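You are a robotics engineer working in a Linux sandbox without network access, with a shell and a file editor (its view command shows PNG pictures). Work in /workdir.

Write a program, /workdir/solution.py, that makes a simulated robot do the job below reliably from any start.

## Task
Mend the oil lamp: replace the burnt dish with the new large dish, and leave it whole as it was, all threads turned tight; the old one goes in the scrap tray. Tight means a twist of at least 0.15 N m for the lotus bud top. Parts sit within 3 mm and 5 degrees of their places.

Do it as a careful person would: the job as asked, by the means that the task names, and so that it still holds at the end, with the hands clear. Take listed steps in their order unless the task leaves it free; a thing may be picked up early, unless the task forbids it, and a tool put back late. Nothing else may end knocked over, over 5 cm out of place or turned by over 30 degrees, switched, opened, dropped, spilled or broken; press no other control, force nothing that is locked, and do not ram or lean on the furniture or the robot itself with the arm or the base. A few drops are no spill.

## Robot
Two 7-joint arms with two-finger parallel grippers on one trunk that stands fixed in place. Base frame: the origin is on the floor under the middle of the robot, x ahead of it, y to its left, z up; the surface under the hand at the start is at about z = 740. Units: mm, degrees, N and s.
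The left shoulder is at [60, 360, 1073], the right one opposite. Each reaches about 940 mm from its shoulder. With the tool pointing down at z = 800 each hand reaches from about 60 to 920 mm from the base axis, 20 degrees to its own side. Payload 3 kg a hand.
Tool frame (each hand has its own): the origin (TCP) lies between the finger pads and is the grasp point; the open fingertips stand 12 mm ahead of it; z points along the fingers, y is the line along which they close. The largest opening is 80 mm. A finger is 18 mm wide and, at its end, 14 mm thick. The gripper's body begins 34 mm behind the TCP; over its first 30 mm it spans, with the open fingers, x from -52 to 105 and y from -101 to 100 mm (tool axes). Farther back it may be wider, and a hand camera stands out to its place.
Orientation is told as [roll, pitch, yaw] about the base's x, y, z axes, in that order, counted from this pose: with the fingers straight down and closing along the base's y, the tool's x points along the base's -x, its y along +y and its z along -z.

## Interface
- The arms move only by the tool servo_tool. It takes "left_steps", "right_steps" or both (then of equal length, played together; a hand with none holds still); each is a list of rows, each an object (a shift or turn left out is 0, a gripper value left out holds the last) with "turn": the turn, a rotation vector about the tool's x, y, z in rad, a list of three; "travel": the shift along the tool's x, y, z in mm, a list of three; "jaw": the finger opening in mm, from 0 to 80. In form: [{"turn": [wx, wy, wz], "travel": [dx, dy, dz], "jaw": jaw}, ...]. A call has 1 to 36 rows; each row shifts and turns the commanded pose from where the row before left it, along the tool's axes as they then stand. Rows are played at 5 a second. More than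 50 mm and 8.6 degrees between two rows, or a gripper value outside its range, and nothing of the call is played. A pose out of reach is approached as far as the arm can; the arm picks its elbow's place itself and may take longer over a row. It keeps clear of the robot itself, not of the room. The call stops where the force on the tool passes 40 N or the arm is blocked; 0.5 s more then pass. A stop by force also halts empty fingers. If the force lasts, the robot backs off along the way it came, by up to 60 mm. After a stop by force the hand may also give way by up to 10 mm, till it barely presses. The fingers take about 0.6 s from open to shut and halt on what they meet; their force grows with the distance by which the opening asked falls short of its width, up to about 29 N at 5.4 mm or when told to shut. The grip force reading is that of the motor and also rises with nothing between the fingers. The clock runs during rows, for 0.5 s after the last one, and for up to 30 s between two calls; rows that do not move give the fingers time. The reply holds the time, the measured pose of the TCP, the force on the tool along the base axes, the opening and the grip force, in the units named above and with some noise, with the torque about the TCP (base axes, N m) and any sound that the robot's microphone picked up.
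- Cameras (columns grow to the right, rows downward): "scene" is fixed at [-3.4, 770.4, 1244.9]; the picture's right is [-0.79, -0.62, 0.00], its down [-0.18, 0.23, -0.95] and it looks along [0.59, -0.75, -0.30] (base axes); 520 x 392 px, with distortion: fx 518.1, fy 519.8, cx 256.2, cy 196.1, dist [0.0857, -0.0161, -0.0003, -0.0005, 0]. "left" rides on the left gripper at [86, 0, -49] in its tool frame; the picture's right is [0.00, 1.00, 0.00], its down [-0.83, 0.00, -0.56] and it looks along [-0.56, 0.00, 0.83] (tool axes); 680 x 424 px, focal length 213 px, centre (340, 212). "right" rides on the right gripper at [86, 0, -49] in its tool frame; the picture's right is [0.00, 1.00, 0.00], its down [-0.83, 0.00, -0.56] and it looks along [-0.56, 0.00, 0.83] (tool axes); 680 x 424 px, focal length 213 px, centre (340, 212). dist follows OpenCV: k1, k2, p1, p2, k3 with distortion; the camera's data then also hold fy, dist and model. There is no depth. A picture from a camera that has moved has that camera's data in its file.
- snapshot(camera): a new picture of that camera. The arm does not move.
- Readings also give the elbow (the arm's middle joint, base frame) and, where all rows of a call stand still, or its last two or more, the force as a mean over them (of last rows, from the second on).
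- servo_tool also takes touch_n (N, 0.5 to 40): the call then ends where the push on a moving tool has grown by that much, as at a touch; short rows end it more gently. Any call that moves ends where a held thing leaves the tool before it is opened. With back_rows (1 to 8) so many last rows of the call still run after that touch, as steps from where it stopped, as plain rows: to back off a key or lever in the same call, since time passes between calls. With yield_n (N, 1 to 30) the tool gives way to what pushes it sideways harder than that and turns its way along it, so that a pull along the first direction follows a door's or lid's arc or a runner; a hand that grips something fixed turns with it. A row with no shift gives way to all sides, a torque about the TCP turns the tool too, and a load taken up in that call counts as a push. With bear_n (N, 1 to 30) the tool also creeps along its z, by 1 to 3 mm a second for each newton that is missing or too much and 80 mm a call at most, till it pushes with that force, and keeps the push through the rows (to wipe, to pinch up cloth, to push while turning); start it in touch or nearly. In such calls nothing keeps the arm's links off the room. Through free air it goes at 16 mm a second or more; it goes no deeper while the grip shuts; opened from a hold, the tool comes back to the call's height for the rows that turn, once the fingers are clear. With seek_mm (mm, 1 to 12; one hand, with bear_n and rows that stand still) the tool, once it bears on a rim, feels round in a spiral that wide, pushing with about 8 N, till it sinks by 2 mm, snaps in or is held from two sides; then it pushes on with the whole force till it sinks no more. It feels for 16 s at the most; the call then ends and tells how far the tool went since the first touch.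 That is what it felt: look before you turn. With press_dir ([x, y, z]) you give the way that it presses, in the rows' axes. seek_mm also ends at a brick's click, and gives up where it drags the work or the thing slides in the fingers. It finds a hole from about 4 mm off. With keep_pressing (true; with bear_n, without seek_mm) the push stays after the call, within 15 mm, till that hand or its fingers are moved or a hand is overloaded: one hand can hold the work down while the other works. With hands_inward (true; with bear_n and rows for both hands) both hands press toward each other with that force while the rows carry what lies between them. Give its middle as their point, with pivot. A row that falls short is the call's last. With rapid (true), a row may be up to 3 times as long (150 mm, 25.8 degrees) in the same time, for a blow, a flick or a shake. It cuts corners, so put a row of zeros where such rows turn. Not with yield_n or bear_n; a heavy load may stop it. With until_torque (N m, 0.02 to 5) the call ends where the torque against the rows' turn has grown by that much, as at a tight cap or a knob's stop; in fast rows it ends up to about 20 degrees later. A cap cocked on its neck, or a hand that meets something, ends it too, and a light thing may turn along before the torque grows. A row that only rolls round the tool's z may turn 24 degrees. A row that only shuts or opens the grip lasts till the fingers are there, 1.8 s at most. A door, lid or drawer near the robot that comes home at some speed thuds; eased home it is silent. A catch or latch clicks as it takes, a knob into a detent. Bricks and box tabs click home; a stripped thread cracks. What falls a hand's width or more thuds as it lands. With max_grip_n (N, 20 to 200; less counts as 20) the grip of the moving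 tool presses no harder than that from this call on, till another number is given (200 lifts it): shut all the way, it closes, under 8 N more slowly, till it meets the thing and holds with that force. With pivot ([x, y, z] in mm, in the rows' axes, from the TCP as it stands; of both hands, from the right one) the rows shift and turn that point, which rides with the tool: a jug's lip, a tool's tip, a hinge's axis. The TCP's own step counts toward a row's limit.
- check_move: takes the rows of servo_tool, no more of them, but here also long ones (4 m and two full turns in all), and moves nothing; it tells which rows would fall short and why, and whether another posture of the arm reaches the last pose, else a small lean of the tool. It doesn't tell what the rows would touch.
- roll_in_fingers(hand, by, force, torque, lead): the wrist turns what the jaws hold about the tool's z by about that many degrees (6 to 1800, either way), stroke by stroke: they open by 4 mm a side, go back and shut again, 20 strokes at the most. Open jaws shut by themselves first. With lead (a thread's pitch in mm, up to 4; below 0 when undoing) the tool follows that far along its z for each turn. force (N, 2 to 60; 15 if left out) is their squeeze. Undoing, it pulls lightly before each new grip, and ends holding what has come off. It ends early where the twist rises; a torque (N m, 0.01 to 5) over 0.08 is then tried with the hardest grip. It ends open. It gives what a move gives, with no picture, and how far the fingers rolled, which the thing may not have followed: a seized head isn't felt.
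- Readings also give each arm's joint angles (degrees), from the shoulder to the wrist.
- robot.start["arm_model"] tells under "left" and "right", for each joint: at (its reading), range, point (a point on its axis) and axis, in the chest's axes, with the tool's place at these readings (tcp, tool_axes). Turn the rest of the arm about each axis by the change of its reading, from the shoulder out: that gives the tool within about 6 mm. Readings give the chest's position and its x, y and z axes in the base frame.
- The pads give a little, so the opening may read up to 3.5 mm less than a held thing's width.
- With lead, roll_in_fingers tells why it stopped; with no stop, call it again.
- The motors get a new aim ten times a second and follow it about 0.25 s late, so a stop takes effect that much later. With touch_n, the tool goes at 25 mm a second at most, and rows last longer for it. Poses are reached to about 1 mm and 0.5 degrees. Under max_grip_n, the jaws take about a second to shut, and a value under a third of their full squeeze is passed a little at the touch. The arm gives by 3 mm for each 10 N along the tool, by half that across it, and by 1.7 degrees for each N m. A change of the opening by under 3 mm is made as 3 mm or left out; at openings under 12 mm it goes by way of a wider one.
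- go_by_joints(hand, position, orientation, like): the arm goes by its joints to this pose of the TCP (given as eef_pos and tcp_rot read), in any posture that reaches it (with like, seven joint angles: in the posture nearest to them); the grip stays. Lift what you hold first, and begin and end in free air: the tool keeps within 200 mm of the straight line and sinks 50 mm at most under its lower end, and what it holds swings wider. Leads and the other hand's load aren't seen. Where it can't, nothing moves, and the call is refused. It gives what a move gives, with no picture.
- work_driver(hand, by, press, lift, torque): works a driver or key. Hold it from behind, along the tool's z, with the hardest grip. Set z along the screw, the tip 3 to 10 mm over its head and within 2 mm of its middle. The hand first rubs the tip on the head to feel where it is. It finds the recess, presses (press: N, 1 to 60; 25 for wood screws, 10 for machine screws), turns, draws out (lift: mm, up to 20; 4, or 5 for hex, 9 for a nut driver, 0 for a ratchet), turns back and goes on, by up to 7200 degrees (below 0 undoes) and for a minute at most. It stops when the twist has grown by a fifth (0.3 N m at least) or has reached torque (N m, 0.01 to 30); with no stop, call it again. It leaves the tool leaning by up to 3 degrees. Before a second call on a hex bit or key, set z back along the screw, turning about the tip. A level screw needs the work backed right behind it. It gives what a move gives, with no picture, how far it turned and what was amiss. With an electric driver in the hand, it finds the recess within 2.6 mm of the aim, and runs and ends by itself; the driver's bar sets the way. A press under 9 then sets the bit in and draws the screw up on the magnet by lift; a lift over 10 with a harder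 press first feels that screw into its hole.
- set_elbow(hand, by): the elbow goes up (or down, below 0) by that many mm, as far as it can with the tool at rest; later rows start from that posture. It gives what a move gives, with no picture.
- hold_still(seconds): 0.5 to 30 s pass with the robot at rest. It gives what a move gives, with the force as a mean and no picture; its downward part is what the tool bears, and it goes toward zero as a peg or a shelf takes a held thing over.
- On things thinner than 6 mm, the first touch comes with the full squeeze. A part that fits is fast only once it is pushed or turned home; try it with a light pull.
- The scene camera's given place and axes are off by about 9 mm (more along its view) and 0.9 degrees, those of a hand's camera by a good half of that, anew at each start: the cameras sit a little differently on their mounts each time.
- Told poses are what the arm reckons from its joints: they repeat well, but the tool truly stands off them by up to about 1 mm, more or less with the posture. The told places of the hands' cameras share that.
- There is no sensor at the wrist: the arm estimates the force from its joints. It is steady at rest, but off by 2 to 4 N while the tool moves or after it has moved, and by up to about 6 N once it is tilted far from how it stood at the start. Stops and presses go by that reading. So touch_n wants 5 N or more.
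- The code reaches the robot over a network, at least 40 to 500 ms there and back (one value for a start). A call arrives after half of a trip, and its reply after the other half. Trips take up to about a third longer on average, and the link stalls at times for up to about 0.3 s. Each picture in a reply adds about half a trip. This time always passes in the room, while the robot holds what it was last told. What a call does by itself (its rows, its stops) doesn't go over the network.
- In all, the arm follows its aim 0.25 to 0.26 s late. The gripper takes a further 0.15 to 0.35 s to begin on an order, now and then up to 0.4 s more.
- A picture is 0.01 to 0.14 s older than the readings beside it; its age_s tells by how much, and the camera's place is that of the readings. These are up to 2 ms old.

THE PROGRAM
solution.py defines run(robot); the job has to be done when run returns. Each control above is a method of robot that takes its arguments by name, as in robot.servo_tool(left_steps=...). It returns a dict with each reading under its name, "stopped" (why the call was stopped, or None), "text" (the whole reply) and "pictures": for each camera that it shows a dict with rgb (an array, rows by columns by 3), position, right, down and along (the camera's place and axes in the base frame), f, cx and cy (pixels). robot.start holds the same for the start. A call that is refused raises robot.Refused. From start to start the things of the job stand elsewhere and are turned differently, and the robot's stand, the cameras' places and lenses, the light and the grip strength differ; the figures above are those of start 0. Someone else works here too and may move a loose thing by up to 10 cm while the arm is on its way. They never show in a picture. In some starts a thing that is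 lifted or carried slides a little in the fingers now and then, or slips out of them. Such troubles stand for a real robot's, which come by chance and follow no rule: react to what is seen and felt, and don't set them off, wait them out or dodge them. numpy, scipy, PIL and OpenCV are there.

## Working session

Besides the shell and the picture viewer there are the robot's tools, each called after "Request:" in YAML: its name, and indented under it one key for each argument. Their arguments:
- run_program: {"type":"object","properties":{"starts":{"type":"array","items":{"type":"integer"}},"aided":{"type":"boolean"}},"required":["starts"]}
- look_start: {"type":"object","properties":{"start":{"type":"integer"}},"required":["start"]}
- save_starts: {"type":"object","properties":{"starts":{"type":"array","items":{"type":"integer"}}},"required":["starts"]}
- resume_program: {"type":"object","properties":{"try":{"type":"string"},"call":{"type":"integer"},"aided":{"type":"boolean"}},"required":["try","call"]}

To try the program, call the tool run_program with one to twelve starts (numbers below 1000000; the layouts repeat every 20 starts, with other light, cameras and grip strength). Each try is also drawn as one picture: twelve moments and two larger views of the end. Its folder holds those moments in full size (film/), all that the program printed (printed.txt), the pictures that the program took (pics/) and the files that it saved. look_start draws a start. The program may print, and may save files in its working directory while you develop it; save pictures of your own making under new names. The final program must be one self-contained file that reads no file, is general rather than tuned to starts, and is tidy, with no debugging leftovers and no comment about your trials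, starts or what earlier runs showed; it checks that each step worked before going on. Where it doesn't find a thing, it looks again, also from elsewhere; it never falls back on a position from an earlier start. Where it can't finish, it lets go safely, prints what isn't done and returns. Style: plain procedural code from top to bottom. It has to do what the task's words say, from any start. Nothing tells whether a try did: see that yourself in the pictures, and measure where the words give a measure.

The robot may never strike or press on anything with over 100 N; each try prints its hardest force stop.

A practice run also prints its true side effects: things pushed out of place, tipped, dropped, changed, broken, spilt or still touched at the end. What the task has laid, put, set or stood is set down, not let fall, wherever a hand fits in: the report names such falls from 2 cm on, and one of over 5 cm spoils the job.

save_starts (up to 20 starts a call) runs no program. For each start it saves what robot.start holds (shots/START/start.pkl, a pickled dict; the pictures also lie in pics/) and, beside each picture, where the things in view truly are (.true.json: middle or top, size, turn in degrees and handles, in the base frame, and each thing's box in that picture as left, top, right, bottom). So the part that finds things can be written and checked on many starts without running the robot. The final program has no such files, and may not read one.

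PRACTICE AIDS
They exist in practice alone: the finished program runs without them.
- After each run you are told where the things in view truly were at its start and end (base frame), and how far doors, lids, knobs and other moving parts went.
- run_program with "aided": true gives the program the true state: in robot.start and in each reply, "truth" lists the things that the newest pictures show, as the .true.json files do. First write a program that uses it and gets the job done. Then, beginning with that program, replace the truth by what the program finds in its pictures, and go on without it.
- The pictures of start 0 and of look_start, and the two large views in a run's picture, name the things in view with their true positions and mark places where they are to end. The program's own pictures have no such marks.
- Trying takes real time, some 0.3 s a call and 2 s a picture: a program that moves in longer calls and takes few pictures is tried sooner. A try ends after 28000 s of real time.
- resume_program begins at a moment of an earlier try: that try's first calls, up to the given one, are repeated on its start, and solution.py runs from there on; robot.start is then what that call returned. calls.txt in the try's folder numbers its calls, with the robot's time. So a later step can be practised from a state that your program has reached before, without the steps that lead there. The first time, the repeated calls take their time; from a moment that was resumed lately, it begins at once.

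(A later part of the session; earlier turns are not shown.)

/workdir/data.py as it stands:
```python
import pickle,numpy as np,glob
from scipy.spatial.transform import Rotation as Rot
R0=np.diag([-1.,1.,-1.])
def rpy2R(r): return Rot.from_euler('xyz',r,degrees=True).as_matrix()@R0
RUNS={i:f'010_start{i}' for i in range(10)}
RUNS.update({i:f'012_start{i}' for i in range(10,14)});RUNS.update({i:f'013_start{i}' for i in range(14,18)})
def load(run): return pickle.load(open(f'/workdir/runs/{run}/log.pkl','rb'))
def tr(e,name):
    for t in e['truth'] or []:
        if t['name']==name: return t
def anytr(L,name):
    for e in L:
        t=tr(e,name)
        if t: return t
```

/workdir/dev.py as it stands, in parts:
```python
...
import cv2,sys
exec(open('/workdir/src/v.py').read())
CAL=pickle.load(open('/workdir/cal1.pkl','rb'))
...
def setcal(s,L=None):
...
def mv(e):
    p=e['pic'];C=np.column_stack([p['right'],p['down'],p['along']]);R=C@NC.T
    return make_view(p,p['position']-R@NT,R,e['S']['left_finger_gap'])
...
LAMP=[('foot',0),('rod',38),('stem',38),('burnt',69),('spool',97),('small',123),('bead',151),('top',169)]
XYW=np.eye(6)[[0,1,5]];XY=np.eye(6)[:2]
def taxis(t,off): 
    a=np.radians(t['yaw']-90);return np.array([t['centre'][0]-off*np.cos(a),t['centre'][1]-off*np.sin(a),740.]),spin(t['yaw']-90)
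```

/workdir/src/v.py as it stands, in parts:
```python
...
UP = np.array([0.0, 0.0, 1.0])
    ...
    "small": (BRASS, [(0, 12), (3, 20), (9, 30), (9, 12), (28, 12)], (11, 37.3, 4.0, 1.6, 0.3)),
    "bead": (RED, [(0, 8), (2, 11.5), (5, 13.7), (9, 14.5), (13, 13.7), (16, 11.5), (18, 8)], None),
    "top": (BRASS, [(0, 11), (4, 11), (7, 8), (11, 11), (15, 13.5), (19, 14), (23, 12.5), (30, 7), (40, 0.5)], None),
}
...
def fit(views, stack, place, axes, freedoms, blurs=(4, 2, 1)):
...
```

View /workdir/view/a.png

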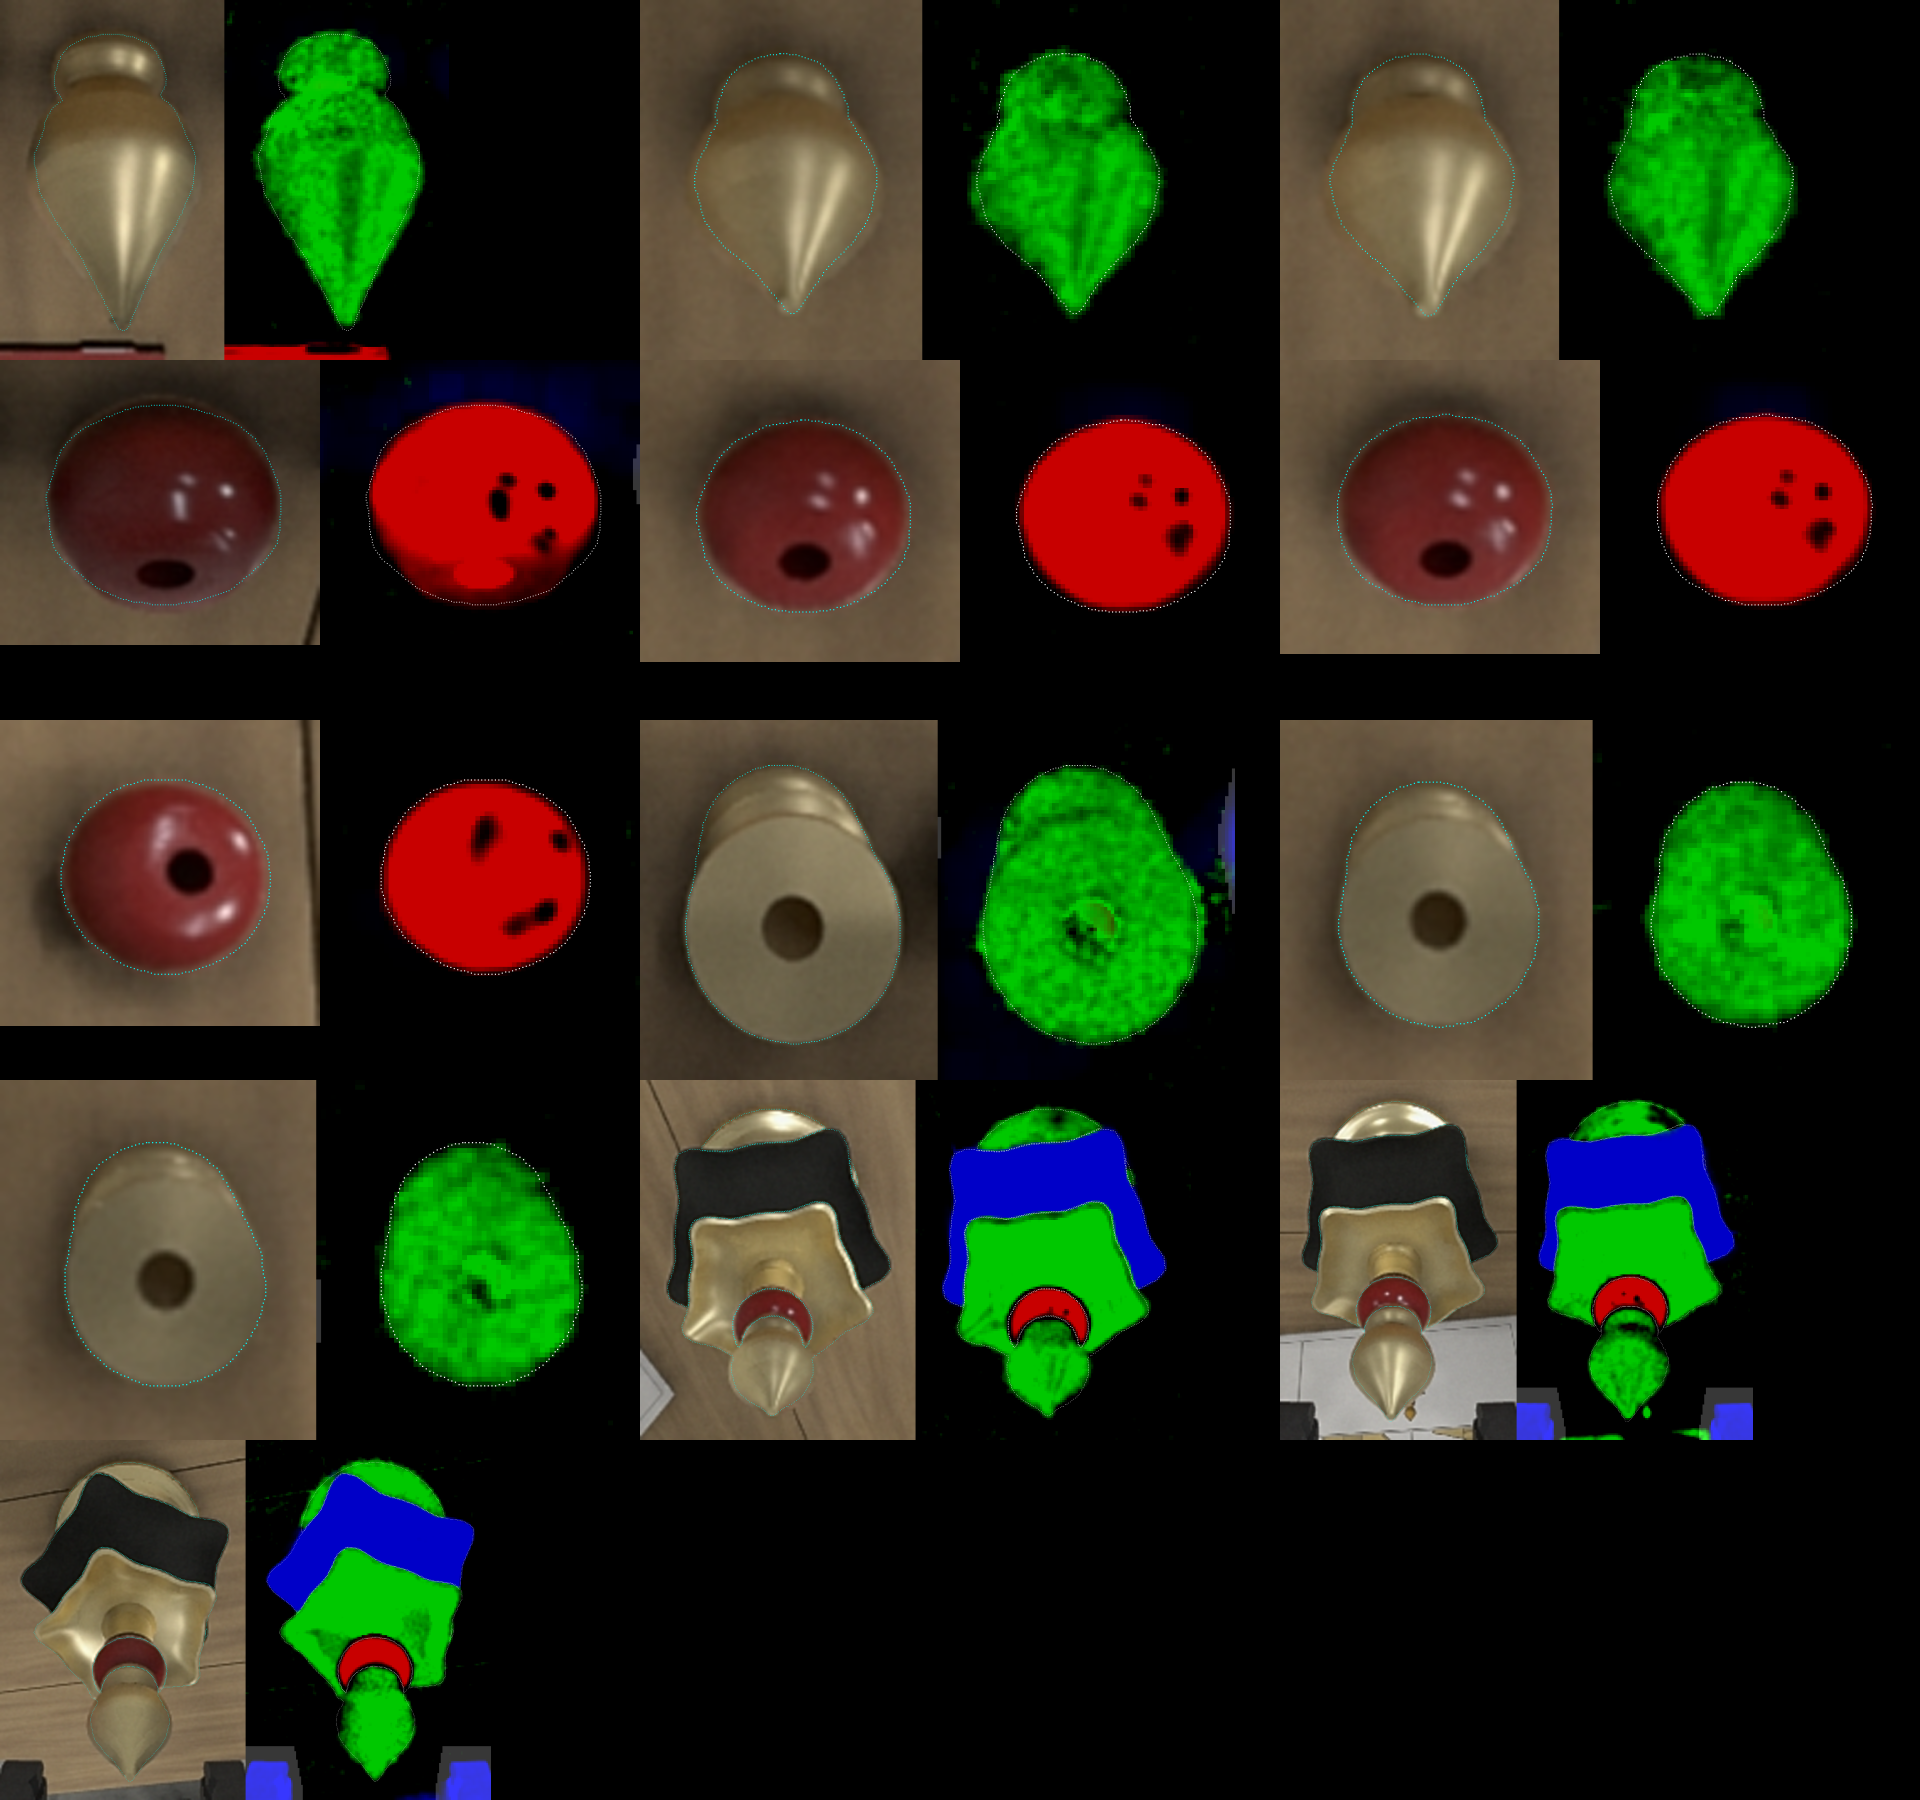

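```bash
cd /workdir; python - <<'E'
s=open('src/v.py').read()
s=s.replace("[(0, 8), (2, 11.5), (5, 13.7), (9, 14.5), (13, 13.7), (16, 11.5), (18, 8)]","[(0, 6.5), (2, 10.5), (5, 13.5), (9, 14.4), (13, 13.5), (16, 10.5), (18, 6.5)]")
s=s.replace("[(0, 11), (4, 11), (7, 8), (11, 11), (15, 13.5), (19, 14), (23, 12.5), (30, 7), (40, 0.5)]","[(0, 9.8), (3, 10.4), (6, 7), (9, 8.5), (12, 11.4), (15, 12.9), (18, 13.4), (22, 12.3), (26, 9.7), (31, 5.9), (40, 0.6)]")
open('src/v.py','w').write(s)
E
cat > t6.py <<'E'
from dev import *
from collections import defaultdict
E=defaultdict(list)
for s in range(18):
    L=setcal(s);p,A=taxis(anytr(L,'oil lamp foot'),0)
    first=True
    for e in L:
        if e['cam']!='left': continue
        if e['tag']=='lamp' or (e['tag']=='' and first):
            if e['tag']=='': first=False
            v=mv(e);q,B,sc=fit([v],LAMP,p,A,XYW,blurs=(3,1.5));R=rpy2R(e['S']['left_tcp_rot']);u=R[:,0]*[1,1,0];u/=np.linalg.norm(u);w=np.cross(UP,u)
            az=np.degrees(np.arctan2(u[1],u[0]))%360
            key=(int(round(e['S']['left_eef_pos'][2],-1)),int(round(np.degrees(np.arccos(-R[2,2])),-1)),'az180' if abs(az-180)<10 else 'az270' if 240<az<305 else 'az0')
            E[key].append([(q-p)@u,(q-p)@w,Rot.from_matrix(B@A.T).as_rotvec(degrees=True)[2],sc])
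    vs=[mv(e) for e in L if e['tag']=='lamp']
    q,B,sc=fit(vs,LAMP,p,A,np.eye(6)[[0,1,2,5]],blurs=(3,1.5));E['multi'].append([*(q-p),sc])
    t=anytr(L,'large dish');p,A=taxis(t,5.9)
    vs=[mv(e) for e in L if e['tag'] in('survey',)][2:]
    q,B,sc=fit(vs,[('large',0)],p,A,np.eye(6)[[0,1,2,5]],blurs=(3,1.5));E['dish'].append([*(q-p),sc])
for k,v in E.items(): print(k,len(v),np.mean(v,0).round(2),np.std(v,0).round(2))
E
time python t6.py
```

```text
(1000, 0, 'az270') 18 [0.24 0.06 0.04 0.82] [0.67 0.56 0.36 0.02]
(1000, 40, 'az270') 18 [0.51 0.14 0.07 0.81] [0.6  0.7  0.32 0.07]
multi 18 [ 0.15 -0.15 -0.29  0.8 ] [0.62 0.63 0.61 0.03]
dish 18 [1.16 0.46 2.89 0.77] [1.08 1.13 1.5  0.05]
(960, 0, 'az180') 8 [ 0.28 -0.01  0.02  0.76] [0.43 0.59 0.28 0.02]
(960, 0, 'az0') 4 [-0.21 -0.59  0.1   0.79] [0.26 0.37 0.29 0.03]
(930, 0, 'az0') 4 [-0.16 -0.39 -0.07  0.72] [0.4  0.54 0.27 0.03]
(930, 0, 'az180') 4 [-0.02 -0.41  0.2   0.69] [0.37 0.31 0.24 0.01]
real	0m12.768s
user	0m16.225s
sys	0m0.148s
```

```bash
cd /workdir && ls && cat src/v.py && cat lib1.py
```

```text
__pycache__
cal1.pkl
cal1.py
cal2.py
cams.py
data.py
dev.py
e1.py
e10.py
e11.py
e12.py
e2.py
e3.py
e4.py
e5.py
e6.py
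e7.py
e8.py
e9.py
g.py
kin.py
lg.py
lgm.py
lib0.py
lib1.py
mont.py
pics
runs
sheet.py
shots
solution.py
src
start0
survey.py
t1.py
t2.py
t3.py
t4.py
t5.py
t6.py
view
import itertools
import math

import cv2
import numpy as np
from scipy.optimize import least_squares
from scipy.spatial.transform import Rotation as Rot

TABLE = 740.0
UP = np.array([0.0, 0.0, 1.0])
BRASS, RED, BLACK, STEEL = (255, 0, 0), (0, 255, 0), (0, 0, 255), (0, 0, 0)
SHAPES = {
    "foot": (BRASS, [(0, 55), (4, 55), (8, 51), (20, 37), (32, 20), (38, 13)], None),
    "rod": (STEEL, [(0, 3), (142, 3)], None),
    "stem": (BRASS, [(0, 12), (7, 12), (8, 10), (17, 16), (27, 10), (31, 12)], None),
    "burnt": (BLACK, [(0, 14), (3, 30), (9, 44), (9, 12), (28, 12)], (11, 53.4, 5.7, 2.5, 0.6)),
    "large": (BRASS, [(0, 14), (3, 30), (9, 44), (9, 12), (28, 12)], (11, 53.4, 5.7, 2.5, 0.6)),
    "spool": (BRASS, [(0, 12), (4, 12), (8, 8), (13, 12), (18, 8), (22, 12), (26, 12)], None),
    "small": (BRASS, [(0, 12), (3, 20), (9, 30), (9, 12), (28, 12)], (11, 37.3, 4.0, 1.6, 0.3)),
    "bead": (RED, [(0, 6.5), (2, 10.5), (5, 13.5), (9, 14.4), (13, 13.5), (16, 10.5), (18, 6.5)], None),
    "top": (BRASS, [(0, 9.8), (3, 10.4), (6, 7), (9, 8.5), (12, 11.4), (15, 12.9), (18, 13.4), (22, 12.3), (26, 9.7), (31, 5.9), (40, 0.6)], None),
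}
ROUND = np.linspace(0, 2 * np.pi, 60, endpoint=False)
EYE = {"shift": np.zeros(3), "turn": np.eye(3), "wood": None}


def spin(degrees):
    return Rot.from_euler("z", degrees, degrees=True).as_matrix()


def chroma(rgb):
    logs = np.log(cv2.GaussianBlur(rgb.astype(np.float32), (0, 0), 0.7) + 8)
    return logs[..., 0] - logs[..., 1], logs[..., 1] - logs[..., 2], np.exp(logs).mean(axis=2) - 8


def project(view, points):
    local = (points - view["at"]) @ view["axes"]
    return view["f"] * local[..., :2] / np.maximum(local[..., 2:], 5) + view["centre"]


def make_view(picture, tcp, axes, gap):
    told = np.column_stack([picture["right"], picture["down"], picture["along"]])
    view = {"at": picture["position"] + told @ EYE["shift"], "axes": told @ EYE["turn"], "f": picture["f"],
            "centre": np.array([picture["cx"], picture["cy"]]) - 0.5, "rgb": picture["rgb"]}
    a, b, light = chroma(picture["rgb"])
    a0, b0, light0 = EYE["wood"]
    for width in (0.07, 0.04):
        near = np.hypot(a - a0, 0.6 * (b - b0)) < width
        if near.sum() > 5000:
            a0, b0, light0 = np.median(a[near]), np.median(b[near]), np.median(light[near])
    a, b, light = a - a0, b - b0, light / light0
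    grey = np.clip(-(0.21 * a + 0.33 * b) / 0.08, 0, 1)
    red = np.clip((a - 0.1) / 0.4, 0, 1)
    black = np.clip((0.85 - light) / 0.5, 0, 1) * cv2.dilate(cv2.blur(grey * (light < 0.55) * (1 - red), (3, 3)), np.ones((7, 7))) * (1 - red)
    brass = np.clip((0.6 * b - a - 0.02) / 0.07, 0, 1) * np.clip(2 - 2 * grey + (light > 1.7), 0, 1) * (1 - black)
    view["colours"] = np.dstack([brass * np.clip(light / 0.15 - 1, 0, 1), red, black])
    view["wood"] = (np.abs(0.6 * b - a) < 0.05) & (grey < 0.6)
    view["paper"] = (grey > 0.9) & (light > 1.05)
    view["seen"] = np.ones(a.shape, np.uint8)
    for side in (-1, 1):
        corners = [(x * w, side * (gap / 2 + y), z) for x in (-1, 1)
                   for w, y, z in ((9.5, -1, 13), (9.5, 14, 13), (9.5, -1, -10), (12, 4, -40), (12, 34, -40))]
        cv2.fillConvexPoly(view["seen"], cv2.convexHull(project(view, tcp + corners @ axes.T).round().astype(np.int32)), 0)
    body = [(x, y, z) for x, z in ((-18, -36), (19, -36), (32, -55)) for y in (-101, 101)]
    cv2.fillConvexPoly(view["seen"], cv2.convexHull(project(view, tcp + body @ axes.T).round().astype(np.int32)), 0)
    view["seen"] = cv2.erode(view["seen"], np.ones((5, 5), np.uint8), borderValue=0)
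    return view


def outlines(view, stack, place, axes):
    polygons = []
    for name, lift in stack:
        colour, profile, rim = SHAPES[name]
        z, r = np.array(profile, float).T[:, :, None]
        rings = np.stack([r * np.cos(ROUND), r * np.sin(ROUND), z + lift + 0 * ROUND], axis=2)
        rings = project(view, place + rings @ axes.T).astype(np.float32)
        polygons += [(colour, cv2.convexHull(rings[i:i + 2].reshape(-1, 2))[:, 0]) for i in range(len(rings) - 1)]
        if rim:
            r = sum(c * np.cos(5 * k * ROUND) for k, c in enumerate(rim[1:]))
            edge = np.column_stack([r * np.cos(ROUND), r * np.sin(ROUND), rim[0] + lift + 0 * ROUND])
            polygons.append((colour, project(view, place + edge @ axes.T)))
    return polygons


def frame_of(view, polygons, margin):
    points = np.vstack([p for _, p in polygons])
    size = view["seen"].shape[::-1]
    low = np.clip(points.min(axis=0) - margin, 0, np.subtract(size, 8)).astype(int)
    high = np.clip(points.max(axis=0) + margin, low + 8, size).astype(int)
    return np.s_[low[1]:high[1], low[0]:high[0]]


def draw(polygons, frame):
    rows, cols = frame
    canvas = np.zeros((3 * (rows.stop - rows.start), 3 * (cols.stop - cols.start), 3), np.uint8)
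    for colour, points in polygons:
        fine = ((points - (cols.start, rows.start)) * 3 + 1) * 16
        cv2.fillPoly(canvas, [fine.round().astype(np.int32)], colour, shift=4)
    return cv2.resize(canvas, None, fx=1 / 3, fy=1 / 3, interpolation=cv2.INTER_AREA).astype(np.float32) / 255


def edges(image, seen, blur):
    weight = seen.astype(np.float32)
    smooth = [cv2.GaussianBlur(image * weight[..., None], (0, 0), s) / (cv2.GaussianBlur(weight, (0, 0), s)[..., None] + 1e-3)
              for s in (blur, 2.5 * blur)]
    return (smooth[0] - smooth[1])[seen > 0].ravel()


def shifted(place, axes, twist):
    return place + twist[:3], Rot.from_rotvec(twist[3:], degrees=True).as_matrix() @ axes


def fit(views, stack, place, axes, freedoms, blurs=(4, 2, 1)):
    score = 0.0
    for blur in blurs:
        frames = [frame_of(v, outlines(v, stack, place, axes), 5 * blur + 3) for v in views]

        def drawn(twist):
            pose = shifted(place, axes, twist)
            return np.concatenate([edges(draw(outlines(v, stack, *pose), f), v["seen"][f], blur) for v, f in zip(views, frames)])

        seen = np.concatenate([edges(v["colours"][f], v["seen"][f], blur) for v, f in zip(views, frames)])
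        step = 0.7 * blur * min(np.linalg.norm(v["at"] - place) / v["f"] for v in views)
        for _ in range(4):
            model = drawn(np.zeros(6))
            slopes = np.column_stack([(drawn(step * f) - drawn(-step * f)) / 2 for f in freedoms])
            gain = max(model @ seen / (model @ model + 1e-6), 0.3)
            change = np.linalg.solve(slopes.T @ slopes + 1e-3 * np.eye(len(freedoms)), slopes.T @ (seen / gain - model))
            place, axes = shifted(place, axes, step * np.clip(change, -3, 3) @ freedoms)
            if np.abs(change).max() < 0.1:
                break
        score = float(model @ seen / (model @ model + 1e-6))
    return place, axes, score
import numpy as np, cv2, math, pickle
from scipy.spatial.transform import Rotation as Rot
R0=np.diag([-1.,1.,-1.])
S={};CMD={};LOG=[];RB=[None]
def rpy2R(r): return Rot.from_euler('xyz',r,degrees=True).as_matrix()@R0
def upd(r):
    S['r']=r
    for k,v in r.items():
        if k!='pictures': S[k]=v
    return r
def pose(h): return np.array(S[h+'_eef_pos'],float), rpy2R(S[h+'_tcp_rot'])
def begin(robot):
    RB[0]=robot;upd(robot.start)
    for h in('left','right'): CMD[h]=pose(h)
    for c in ('left','right','scene'):
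        LOG.append({'cam':c,'tag':'start','pic':robot.start['pictures'][c],'S':{k:v for k,v in S.items() if k not in('r','truth')},'truth':robot.start.get('truth')})
def rows_to(p0,Ra,p1,Rb,step=45,ang=8):
    rv=Rot.from_matrix(Ra.T@Rb).as_rotvec()
    n=max(1,int(math.ceil(max(np.linalg.norm(p1-p0)/step,np.degrees(np.linalg.norm(rv))/ang))))
    rows=[];R=Ra
    for i in range(n):
        rows.append({'travel':[float(x) for x in R.T@((p1-p0)/n)],'turn':[float(x) for x in rv/n]})
        R=R@Rot.from_rotvec(rv/n).as_matrix()
    return rows
def move(h,p,R=None,jaw=None,step=45,ang=8,settle=1,**kw):
    p0,Ra=CMD[h];p=np.array(p,float)
    if R is None: R=Ra
    rows=rows_to(p0,Ra,p,R,step,ang)+[{}]*(0 if kw else settle)
    if jaw is not None: rows[0]['jaw']=float(jaw)
    while rows:
        r=upd(RB[0].servo_tool(**{h+'_steps':rows[:36]},**kw)); rows=rows[36:]
        if r['stopped']: break
    q,Q=pose(h)
    if r['stopped']:
        d=(p-p0)/max(np.linalg.norm(p-p0),1e-9)
        CMD[h]=(p0+d*((q-p0)@d),R) if 'row\'s line' in r['stopped'] else (q,Q)
        if 'as much as was asked' not in r['stopped']: print('STOP',r['stopped'])
    else:
        k=0.25 if np.linalg.norm(q-p)<2.5 else 1
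        if k==1: print('FAR',h,p,q,extra(r))
        CMD[h]=(p+k*(q-p),R@Rot.from_rotvec(k*Rot.from_matrix(R.T@Q).as_rotvec()).as_matrix())
    return r
def resync(h): CMD[h]=pose(h)
def jaw(h,w,**kw): return upd(RB[0].servo_tool(**{h+'_steps':[{'jaw':float(w)}]},**kw))
def truth(name,r=None):
    r=r or S['r']
    for t in r['truth']:
        if t['name']==name: return t
def snap(cam,tag=''):
    r=RB[0].snapshot(camera=cam)
    LOG.append({'cam':cam,'tag':tag,'pic':r['pictures'][cam],'S':{k:v for k,v in S.items() if k not in('r','arm_model','truth','text')},'truth':r.get('truth')})
    return r
def dump(): pickle.dump(LOG,open('log.pkl','wb'))
def tilted(az,th):
    a,t=np.radians([az,th]); u=np.array([np.cos(a),np.sin(a),0]); up=np.array([0,0,1.])
    z=u*np.sin(t)-up*np.cos(t); x=u*np.cos(t)+up*np.sin(t)
    return np.column_stack([x,np.cross(z,x),z])
def at(p,z): return np.array([p[0],p[1],z],float)
def extra(r): return [l for l in r['text'].split('\n') if not l.startswith(('left_','right_','chest','clock','left joints','right joints'))]
def brief(r,keys=('foot','dish','spool','bead','lotus','tray')):
    return [(t['name'].split()[-1] if 'dish' not in t['name'] else t['name'].split()[0],*[int(x) for x in t.get('centre')],int(t.get('yaw')),t.get('tilt')) for t in r['truth'] if any(k in t['name'] for k in keys)]
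```

```bash
cd /workdir && cat cal1.py dev.py kin.py data.py
```

```text
from data import *
import cv2,itertools,time
from scipy.optimize import least_squares
def tool(e,h='left'): return np.array(e['S'][h+'_eef_pos']),rpy2R(e['S'][h+'_tcp_rot'])
def cam(p): return np.array(p['position']),np.column_stack([p['right'],p['down'],p['along']])
def pads(V):
    M=np.max([e['pic']['rgb'].astype(np.float32).mean(2) for e in V],0)
    out=[]
    for x0 in (170,390):
        W=cv2.resize(M[255:365,x0:x0+120],None,fx=4,fy=4,interpolation=cv2.INTER_CUBIC)
        lo=np.percentile(W,5);hi=np.median(W)
        n,lab,st,c=cv2.connectedComponentsWithStats(cv2.morphologyEx((W<lo+0.38*(hi-lo)).astype(np.uint8),cv2.MORPH_OPEN,np.ones((9,9))))
        k=1+np.argmax(st[1:,4]);out.append([(c[k][0]+.5)/4-.5+x0,(c[k][1]+.5)/4-.5+255,st[k,4]/16])
    return np.array(out)
def matches(V):
    sift=cv2.SIFT_create(contrastThreshold=0.012,enable_precise_upscale=True)
    mask=np.full((424,680),255,np.uint8);mask[370:]=0;mask[265:,110:280]=0;mask[265:,400:570]=0
    F=[]
    for e in V:
        k,d=sift.detectAndCompute(cv2.cvtColor(e['pic']['rgb'],cv2.COLOR_RGB2GRAY),mask)
        F.append((np.array([q.pt for q in k]),d))
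    out=[]
    for i,j in itertools.combinations(range(len(V)),2):
        m=cv2.BFMatcher().knnMatch(F[i][1],F[j][1],k=2)
        for a,b in m:
            if a.distance<0.75*b.distance: out.append((i,j,*F[i][0][a.queryIdx],*F[j][0][a.trainIdx]))
    return np.array(out)
def solve(V,Mx,off=0.5,posesig=None,ff=False):
    f=V[0]['pic']['f'];I=Mx[:,0].astype(int);J=Mx[:,1].astype(int)
    P=np.array([cam(e['pic'])[0] for e in V]);C=np.array([cam(e['pic'])[1] for e in V])
    n=len(V)
    def res(x,keep):
        g=f*(1+x[6]/100) if ff else f
        a=np.column_stack([(Mx[keep,2]+off-340)/g,(Mx[keep,3]+off-212)/g,np.ones(keep.sum())]);b=np.column_stack([(Mx[keep,4]+off-340)/g,(Mx[keep,5]+off-212)/g,np.ones(keep.sum())])
        p=P+C@x[:3];c=C@Rot.from_rotvec(np.radians(x[3:6])).as_matrix()
        pri=[x[:3]/30,x[3:6]/3,x[6:7]/10]
        if posesig:
            d=x[7:].reshape(n,6);p=p+d[:,:3];c=Rot.from_rotvec(np.radians(d[:,3:])).as_matrix()@c
            pri+= [d[:,:3].ravel()/posesig[0]*0.3,d[:,3:].ravel()/posesig[1]*0.3]
        A=np.einsum('nij,nj->ni',c[I[keep]],a);B=np.einsum('nij,nj->ni',c[J[keep]],b);t=p[J[keep]]-p[I[keep]]
        la=np.cross(t,B);lb=np.cross(A,t)
        e=(A*la).sum(1)
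        la=np.einsum('nji,nj->ni',c[I[keep]],la);lb=np.einsum('nji,nj->ni',c[J[keep]],lb)
        return np.concatenate([f*e/np.sqrt((la[:,:2]**2).sum(1)+(lb[:,:2]**2).sum(1))]+pri)
    x=np.zeros(7+(6*n if posesig else 0));allk=np.ones(len(Mx),bool)
    for gate,sc in((12,2),(3,0.5),(1.2,0.3)):
        keep=np.abs(res(x,allk)[:len(Mx)])<gate
        r=least_squares(res,x,args=(keep,),loss='soft_l1',f_scale=sc);x=r.x
    return x,keep.sum(),np.median(np.abs(r.fun[:keep.sum()]))
if __name__=='__main__':
    out={}
    for s in range(18):
        L=load(RUNS[s]);V=[e for e in L if e['cam']=='left' and e['tag'] in('survey','start')]
        pd=pads(V);V=[e for e in L if e['cam']=='left' and e['tag'] in('survey','start','lamp')]
        Mx=matches(V)
        x,n,m=solve(V,Mx);x2,n2,m2=solve(V,Mx,posesig=(0.4,0.05));x3,n3,m3=solve(V,Mx,posesig=(0.4,0.05),ff=True)
        print(s,n,np.round(x[:6],2),round(m,2),'|',np.round(x2[:6],2),round(m2,2),'| f',round(x3[6],2),pd[:,2].round())
        out[s]=(Mx,x,x2,pd,x3)
    pickle.dump(out,open('cal1.pkl','wb'))
from data import *
import cv2,sys
exec(open('/workdir/src/v.py').read())
CAL=pickle.load(open('/workdir/cal1.pkl','rb'))
from scipy.optimize import least_squares
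NT=np.array([86.,0,-49]);NC=np.array([[0,-0.8266,-0.5628],[1,0,0],[0,-0.5628,0.8266]])
PAD=np.array([1.8,44.5,1.7])
def setcal(s,L=None):
    x0=CAL[s][1][:6];pd=CAL[s][3][:,:2]
    def res(x):
        q=(np.array([PAD*[1,-1,1],PAD])-(NT+NC@x[:3]))@(NC@Rot.from_rotvec(np.radians(x[3:])).as_matrix())
        return np.r_[((212.9*q[:,:2]/q[:,2:]+[339.5,211.5])-pd).ravel()/0.1,(x-x0)/[2,2,2,.1,.1,.1]]
    x=least_squares(res,x0).x
    EYE['shift']=x[:3];EYE['turn']=Rot.from_rotvec(np.radians(x[3:])).as_matrix()
    L=L or load(RUNS[s]);e=L[5]
    EYE['wood']=(0,0,100);v=mv(e)
    g=np.array([(x,y,740) for x in range(420,700,5) for y in range(-100,350,5)],float);uv=project(v,g).round().astype(int)
    ok=(uv[:,1]>=0)&(uv[:,1]<424);uv=uv[ok]
    EYE['wood']=tuple(np.median(c[uv[:,1],uv[:,0]]) for c in chroma(e['pic']['rgb']))
    return L
def mv(e):
    p=e['pic'];C=np.column_stack([p['right'],p['down'],p['along']]);R=C@NC.T
    return make_view(p,p['position']-R@NT,R,e['S']['left_finger_gap'])
def show(v,stack,place,axes,sc=3,margin=12,both=False):
    P=outlines(v,stack,place,axes);f=frame_of(v,P,margin)
    im=cv2.resize(np.ascontiguousarray(v['rgb'][f][:,:,::-1]),None,fx=sc,fy=sc,interpolation=cv2.INTER_CUBIC)
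    d=cv2.resize(draw(P,f),None,fx=sc,fy=sc,interpolation=cv2.INTER_LINEAR)
    c=cv2.resize((v['colours'][f]*200+55*(1-v['seen'][f][...,None]))[:,:,[2,0,1]].astype(np.uint8),None,fx=sc,fy=sc,interpolation=cv2.INTER_NEAREST)
    for k in range(3):
        cs,_=cv2.findContours((d[...,k]>.5).astype(np.uint8),cv2.RETR_LIST,cv2.CHAIN_APPROX_NONE)
        for q in cs:
            for u in q[::3,0]: im[u[1],u[0]]=(255,255,0); c[u[1],u[0]]=(255,255,255)
    return np.hstack([im,c]) if both else im
def sheet(ims,cols,out='/workdir/view/a.png',W=None):
    if W: ims=[cv2.resize(i,None,fx=min(W[0]/i.shape[1],W[1]/i.shape[0]),fy=min(W[0]/i.shape[1],W[1]/i.shape[0]),interpolation=cv2.INTER_AREA) for i in ims]
    H=max(i.shape[0] for i in ims);W=max(i.shape[1] for i in ims)
    ims=[cv2.copyMakeBorder(i,0,H-i.shape[0],0,W-i.shape[1],cv2.BORDER_CONSTANT) for i in ims]
    while len(ims)%cols: ims.append(np.zeros_like(ims[0]))
    cv2.imwrite(out,np.vstack([np.hstack(ims[i:i+cols]) for i in range(0,len(ims),cols)]))
LAMP=[('foot',0),('rod',38),('stem',38),('burnt',69),('spool',97),('small',123),('bead',151),('top',169)]
XYW=np.eye(6)[[0,1,5]];XY=np.eye(6)[:2]
def taxis(t,off): 
    a=np.radians(t['yaw']-90);return np.array([t['centre'][0]-off*np.cos(a),t['centre'][1]-off*np.sin(a),740.]),spin(t['yaw']-90)
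from data import *
import math
AM=pickle.load(open('/workdir/shots/0/start.pkl','rb'))['arm_model']['left']
AX=np.array(AM['axis']);AX/=np.linalg.norm(AX,axis=1)[:,None];PT=np.array(AM['point'])+[0,0,1073];Q0=np.radians(AM['at']);LIM=np.radians(AM['range'])
TCP=np.array(AM['tcp'])+[0,0,1073];TA=np.array(AM['tool_axes']).T
def rodr(a,t):
    K=np.array([[0,-a[2],a[1]],[a[2],0,-a[0]],[-a[1],a[0],0]]);return np.eye(3)+math.sin(t)*K+(1-math.cos(t))*K@K
def fk(q):
    R=np.eye(3);t=np.zeros(3);P=[];A=[]
    for i in range(7):
        P.append(R@PT[i]+t);A.append(R@AX[i]);Ri=rodr(AX[i],q[i]-Q0[i]);t=t+R@(PT[i]-Ri@PT[i]);R=R@Ri
    return R@TCP+t,R@TA,np.array(P),np.array(A)
def tilted(az,th):
    a,t=np.radians([az,th]); u=np.array([np.cos(a),np.sin(a),0]); up=np.array([0,0,1.])
    z=u*np.sin(t)-up*np.cos(t); x=u*np.cos(t)+up*np.sin(t)
    return np.column_stack([x,np.cross(z,x),z])
def ik(q,p,R,n=40,k=0.3):
    q=q.copy()
    for it in range(n):
        pp,RR,P,A=fk(q)
        e=np.r_[(p-pp)/300,Rot.from_matrix(R@RR.T).as_rotvec()]
        J=np.vstack([np.cross(A,pp-P).T/300,A.T])
        Ji=J.T@np.linalg.inv(J@J.T+1e-3*np.eye(6))
        g=np.zeros(7);g[2]=-q[2]*0.3
        lo=q-LIM[:,0];hi=LIM[:,1]-q
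        g+=np.clip(0.35-lo,0,None)*2-np.clip(0.35-hi,0,None)*2
        dq=Ji@e+(np.eye(7)-np.linalg.pinv(J)@J)@g*k*(it<n-5)
        q=np.clip(q+dq*min(1,0.3/np.abs(dq).max()),LIM[:,0],LIM[:,1])
    pp,RR,P,A=fk(q)
    err=np.linalg.norm(p-pp)+100*np.linalg.norm(Rot.from_matrix(R@RR.T).as_rotvec())
    return q,err,np.degrees(np.minimum(q-LIM[:,0],LIM[:,1]-q)),P
if __name__=='__main__':
    for p in [(380,130,831),(380,130,960),(542,201,831),(687,270,831),(592,-35,831),(371,-100,770),(371,-200,770),(521,-100,770),(577,-20,766),(706,-85,766),(592,-196,766),(450,330,760)]:
        p=np.array(p,float);rho=math.degrees(math.atan2(p[1]-360,p[0]-60));o=[]
        for az in (-60,-40,-20,0,20,40,60,90,220,240,260,280,300,320):
            q=np.radians([-rho,10,0,120,0,50,np.clip(az-180-rho,-200,110)])
            q,*_=ik(q,p+[0,0,100],tilted(az,0),15);q,*_=ik(q,p+[0,0,60],tilted(az,20),10)
            q,err,m,P=ik(q,p,tilted(az,40))
            o.append(f'{az}:'+('--' if err>2 else f'{m.min():.0f}(j{m.argmin()+1},{np.degrees(q[2]):.0f})'))
        print(p,int(rho),' '.join(o))
import pickle,numpy as np,glob
from scipy.spatial.transform import Rotation as Rot
R0=np.diag([-1.,1.,-1.])
def rpy2R(r): return Rot.from_euler('xyz',r,degrees=True).as_matrix()@R0
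RUNS={i:f'010_start{i}' for i in range(10)}
RUNS.update({i:f'012_start{i}' for i in range(10,14)});RUNS.update({i:f'013_start{i}' for i in range(14,18)})
def load(run): return pickle.load(open(f'/workdir/runs/{run}/log.pkl','rb'))
def tr(e,name):
    for t in e['truth'] or []:
        if t['name']==name: return t
def anytr(L,name):
    for e in L:
        t=tr(e,name)
        if t: return t
```

```bash
cd /workdir && cat e12.py lg.py lgm.py; ls runs; ls runs/013_start14 | head -20
```

```text
def roll(deg,per=23.5):
    n=int(math.ceil(abs(deg)/per))
    return [{'turn':[0,0,math.radians(deg/n)]} for _ in range(n)]
def run(robot):
    import time
    begin(robot)
    f=open('out.txt','w')
    def P(*a): print(S['clock'],*a,file=f);f.flush()
    def st(r): return ((r['stopped'] or '')[:60],S['left_eef_pos'],S['left_tcp_rot'][2],'Tz',S['left_wrist_torque'][2],S['left_finger_gap'],S['left_grasp_force'])
    def tr():
        q=snap('left');return [(b[0],b[3],b[4]) for b in brief(q) if b[0] in('foot','small','top')]
    def sv(rows,**k): return upd(robot.servo_tool(left_steps=rows,**k))
    def hs(t=0.5): r=upd(robot.hold_still(seconds=t));return S['left_wrist_torque'][2],S['left_wrist_force'][2],S['left_tcp_rot'][2]
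    def meas():
        a=hs();sv([{'jaw':33}]);b=hs();return a,b,round(a[0]-b[0],2)
    move('right',[330,-500,1180],tilted(180,0))
    for p,az,th in [([520,330,1130],180,0),([520,300,1130],-135,20),([520,300,1130],-90,40),([520,-40,1130],-90,40),([520,100,1130],-45,40)]:
        move('left',p,tilted(az,th));r=snap('left','survey')
        if truth('lotus bud top',r): L=np.array(truth('lotus bud top',r)['centre'])
    var=min(VAR.items(),key=lambda kv:np.hypot(kv[0][0]-L[0],kv[0][1]-L[1]))[1]
    P('variant',var,L)
    move('left',at(L,1000),tilted(-60,40));snap('left','lamp')
    move('left',at(L,1000),tilted(-110,0),jaw=45);snap('left','lamp')
    move('left',at(L,960),tilted(180,0));snap('left','lamp')
    move('left',at(L,927),tilted(180,0),step=20,jaw=36);P(tr())
    sv([{'jaw':0}]);sv(roll(-3));P('undo3',meas(),tr())
    sv([{'jaw':0}]);sv(roll(-6));P('undo9',meas(),tr())
    sv([{'jaw':0}]);sv(roll(-61));P('undo70',meas(),tr())
    pr=[0,5,5,0][var]
    if var<2:
        for k,a in enumerate([35,15,10,10,10,10,10,15,15,15]):
            sv([{'jaw':0}]+([{'travel':[0,0,pr]}] if pr else [])+roll(a,8));P(k,meas(),tr())
            if pr: sv([{'travel':[0,0,-pr]}])
    elif var==2:
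        for k,(q,per) in enumerate([(0.25,23.5),(0.25,6),(0.4,6),(0.6,6)]):
            sv([{'jaw':0},{'travel':[0,0,pr]}]);r=sv(roll([140,40,40,40][k],per),until_torque=q);P(st(r),meas(),tr())
            sv([{'travel':[0,0,-pr]}]+roll(-30))
    else:
        for q in (0.2,0.35):
            r=upd(robot.roll_in_fingers(hand='left',by=200,force=20,lead=1.0,torque=q));P(st(r),extra(r),tr())
        sv([{'jaw':0}]);sv(roll(-3));P('undo3',meas(),tr())
        sv([{'jaw':0}]);sv(roll(-6));P('undo9',meas(),tr())
    dump()
import sys,pickle,cv2,numpy as np
# lg.py run out cols scale idx[:crop]...
run=sys.argv[1];out=sys.argv[2];cols=int(sys.argv[3]);sc=float(sys.argv[4])
L=pickle.load(open(f'runs/{run}/log.pkl','rb'))
ims=[]
for f in (sys.argv[5:] or [str(i) for i in range(len(L))]):
    crop=None
    if ':' in f: f,c=f.split(':'); crop=[int(x) for x in c.split(',')]
    im=L[int(f)]['pic']['rgb'][:,:,::-1]
    if crop: im=im[crop[1]:crop[3],crop[0]:crop[2]]
    im=cv2.resize(np.ascontiguousarray(im),None,fx=sc,fy=sc,interpolation=cv2.INTER_CUBIC if sc>1 else cv2.INTER_AREA)
    cv2.putText(im,f+' '+str(L[int(f)]['tag']),(3,14),0,0.45,(0,255,255),1)
    ims.append(im)
H=max(i.shape[0] for i in ims);W=max(i.shape[1] for i in ims)
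ims=[cv2.copyMakeBorder(i,0,H-i.shape[0],0,W-i.shape[1],cv2.BORDER_CONSTANT) for i in ims]
while len(ims)%cols: ims.append(np.zeros_like(ims[0]))
cv2.imwrite(out,np.vstack([np.hstack(ims[i:i+cols]) for i in range(0,len(ims),cols)]))
import sys,pickle,cv2,numpy as np
# lgm.py out cols scale run:idx[:crop]...
out=sys.argv[1];cols=int(sys.argv[2]);sc=float(sys.argv[3])
ims=[];C={}
for f in sys.argv[4:]:
    a=f.split(':');run=a[0]
    if run not in C: C={run:pickle.load(open(f'runs/{run}/log.pkl','rb'))}
    e=C[run][int(a[1])]
    im=e['pic']['rgb'][:,:,::-1]
    if len(a)>2: crop=[int(x) for x in a[2].split(',')]; im=im[crop[1]:crop[3],crop[0]:crop[2]]
    im=cv2.resize(np.ascontiguousarray(im),None,fx=sc,fy=sc,interpolation=cv2.INTER_CUBIC if sc>1 else cv2.INTER_AREA)
    cv2.putText(im,run+' '+a[1]+' '+str(e['tag']),(3,14),0,0.45,(0,255,255),1)
    ims.append(im)
H=max(i.shape[0] for i in ims);W=max(i.shape[1] for i in ims)
ims=[cv2.copyMakeBorder(i,0,H-i.shape[0],0,W-i.shape[1],cv2.BORDER_CONSTANT) for i in ims]
while len(ims)%cols: ims.append(np.zeros_like(ims[0]))
cv2.imwrite(out,np.vstack([np.hstack(ims[i:i+cols]) for i in range(0,len(ims),cols)]))
002_start0
003_start0
004_start0
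005_start0
006_start0
007_start0
008_start0
009_start0
010_start0
010_start1
010_start2
010_start3
010_start4
010_start5
010_start6
010_start7
010_start8
010_start9
011_start0
012_start10
012_start11
012_start12
012_start13
013_start14
013_start15
013_start16
013_start17
calls.txt
film
film.png
log.pkl
out.txt
pics
printed.txt
solution.py
```

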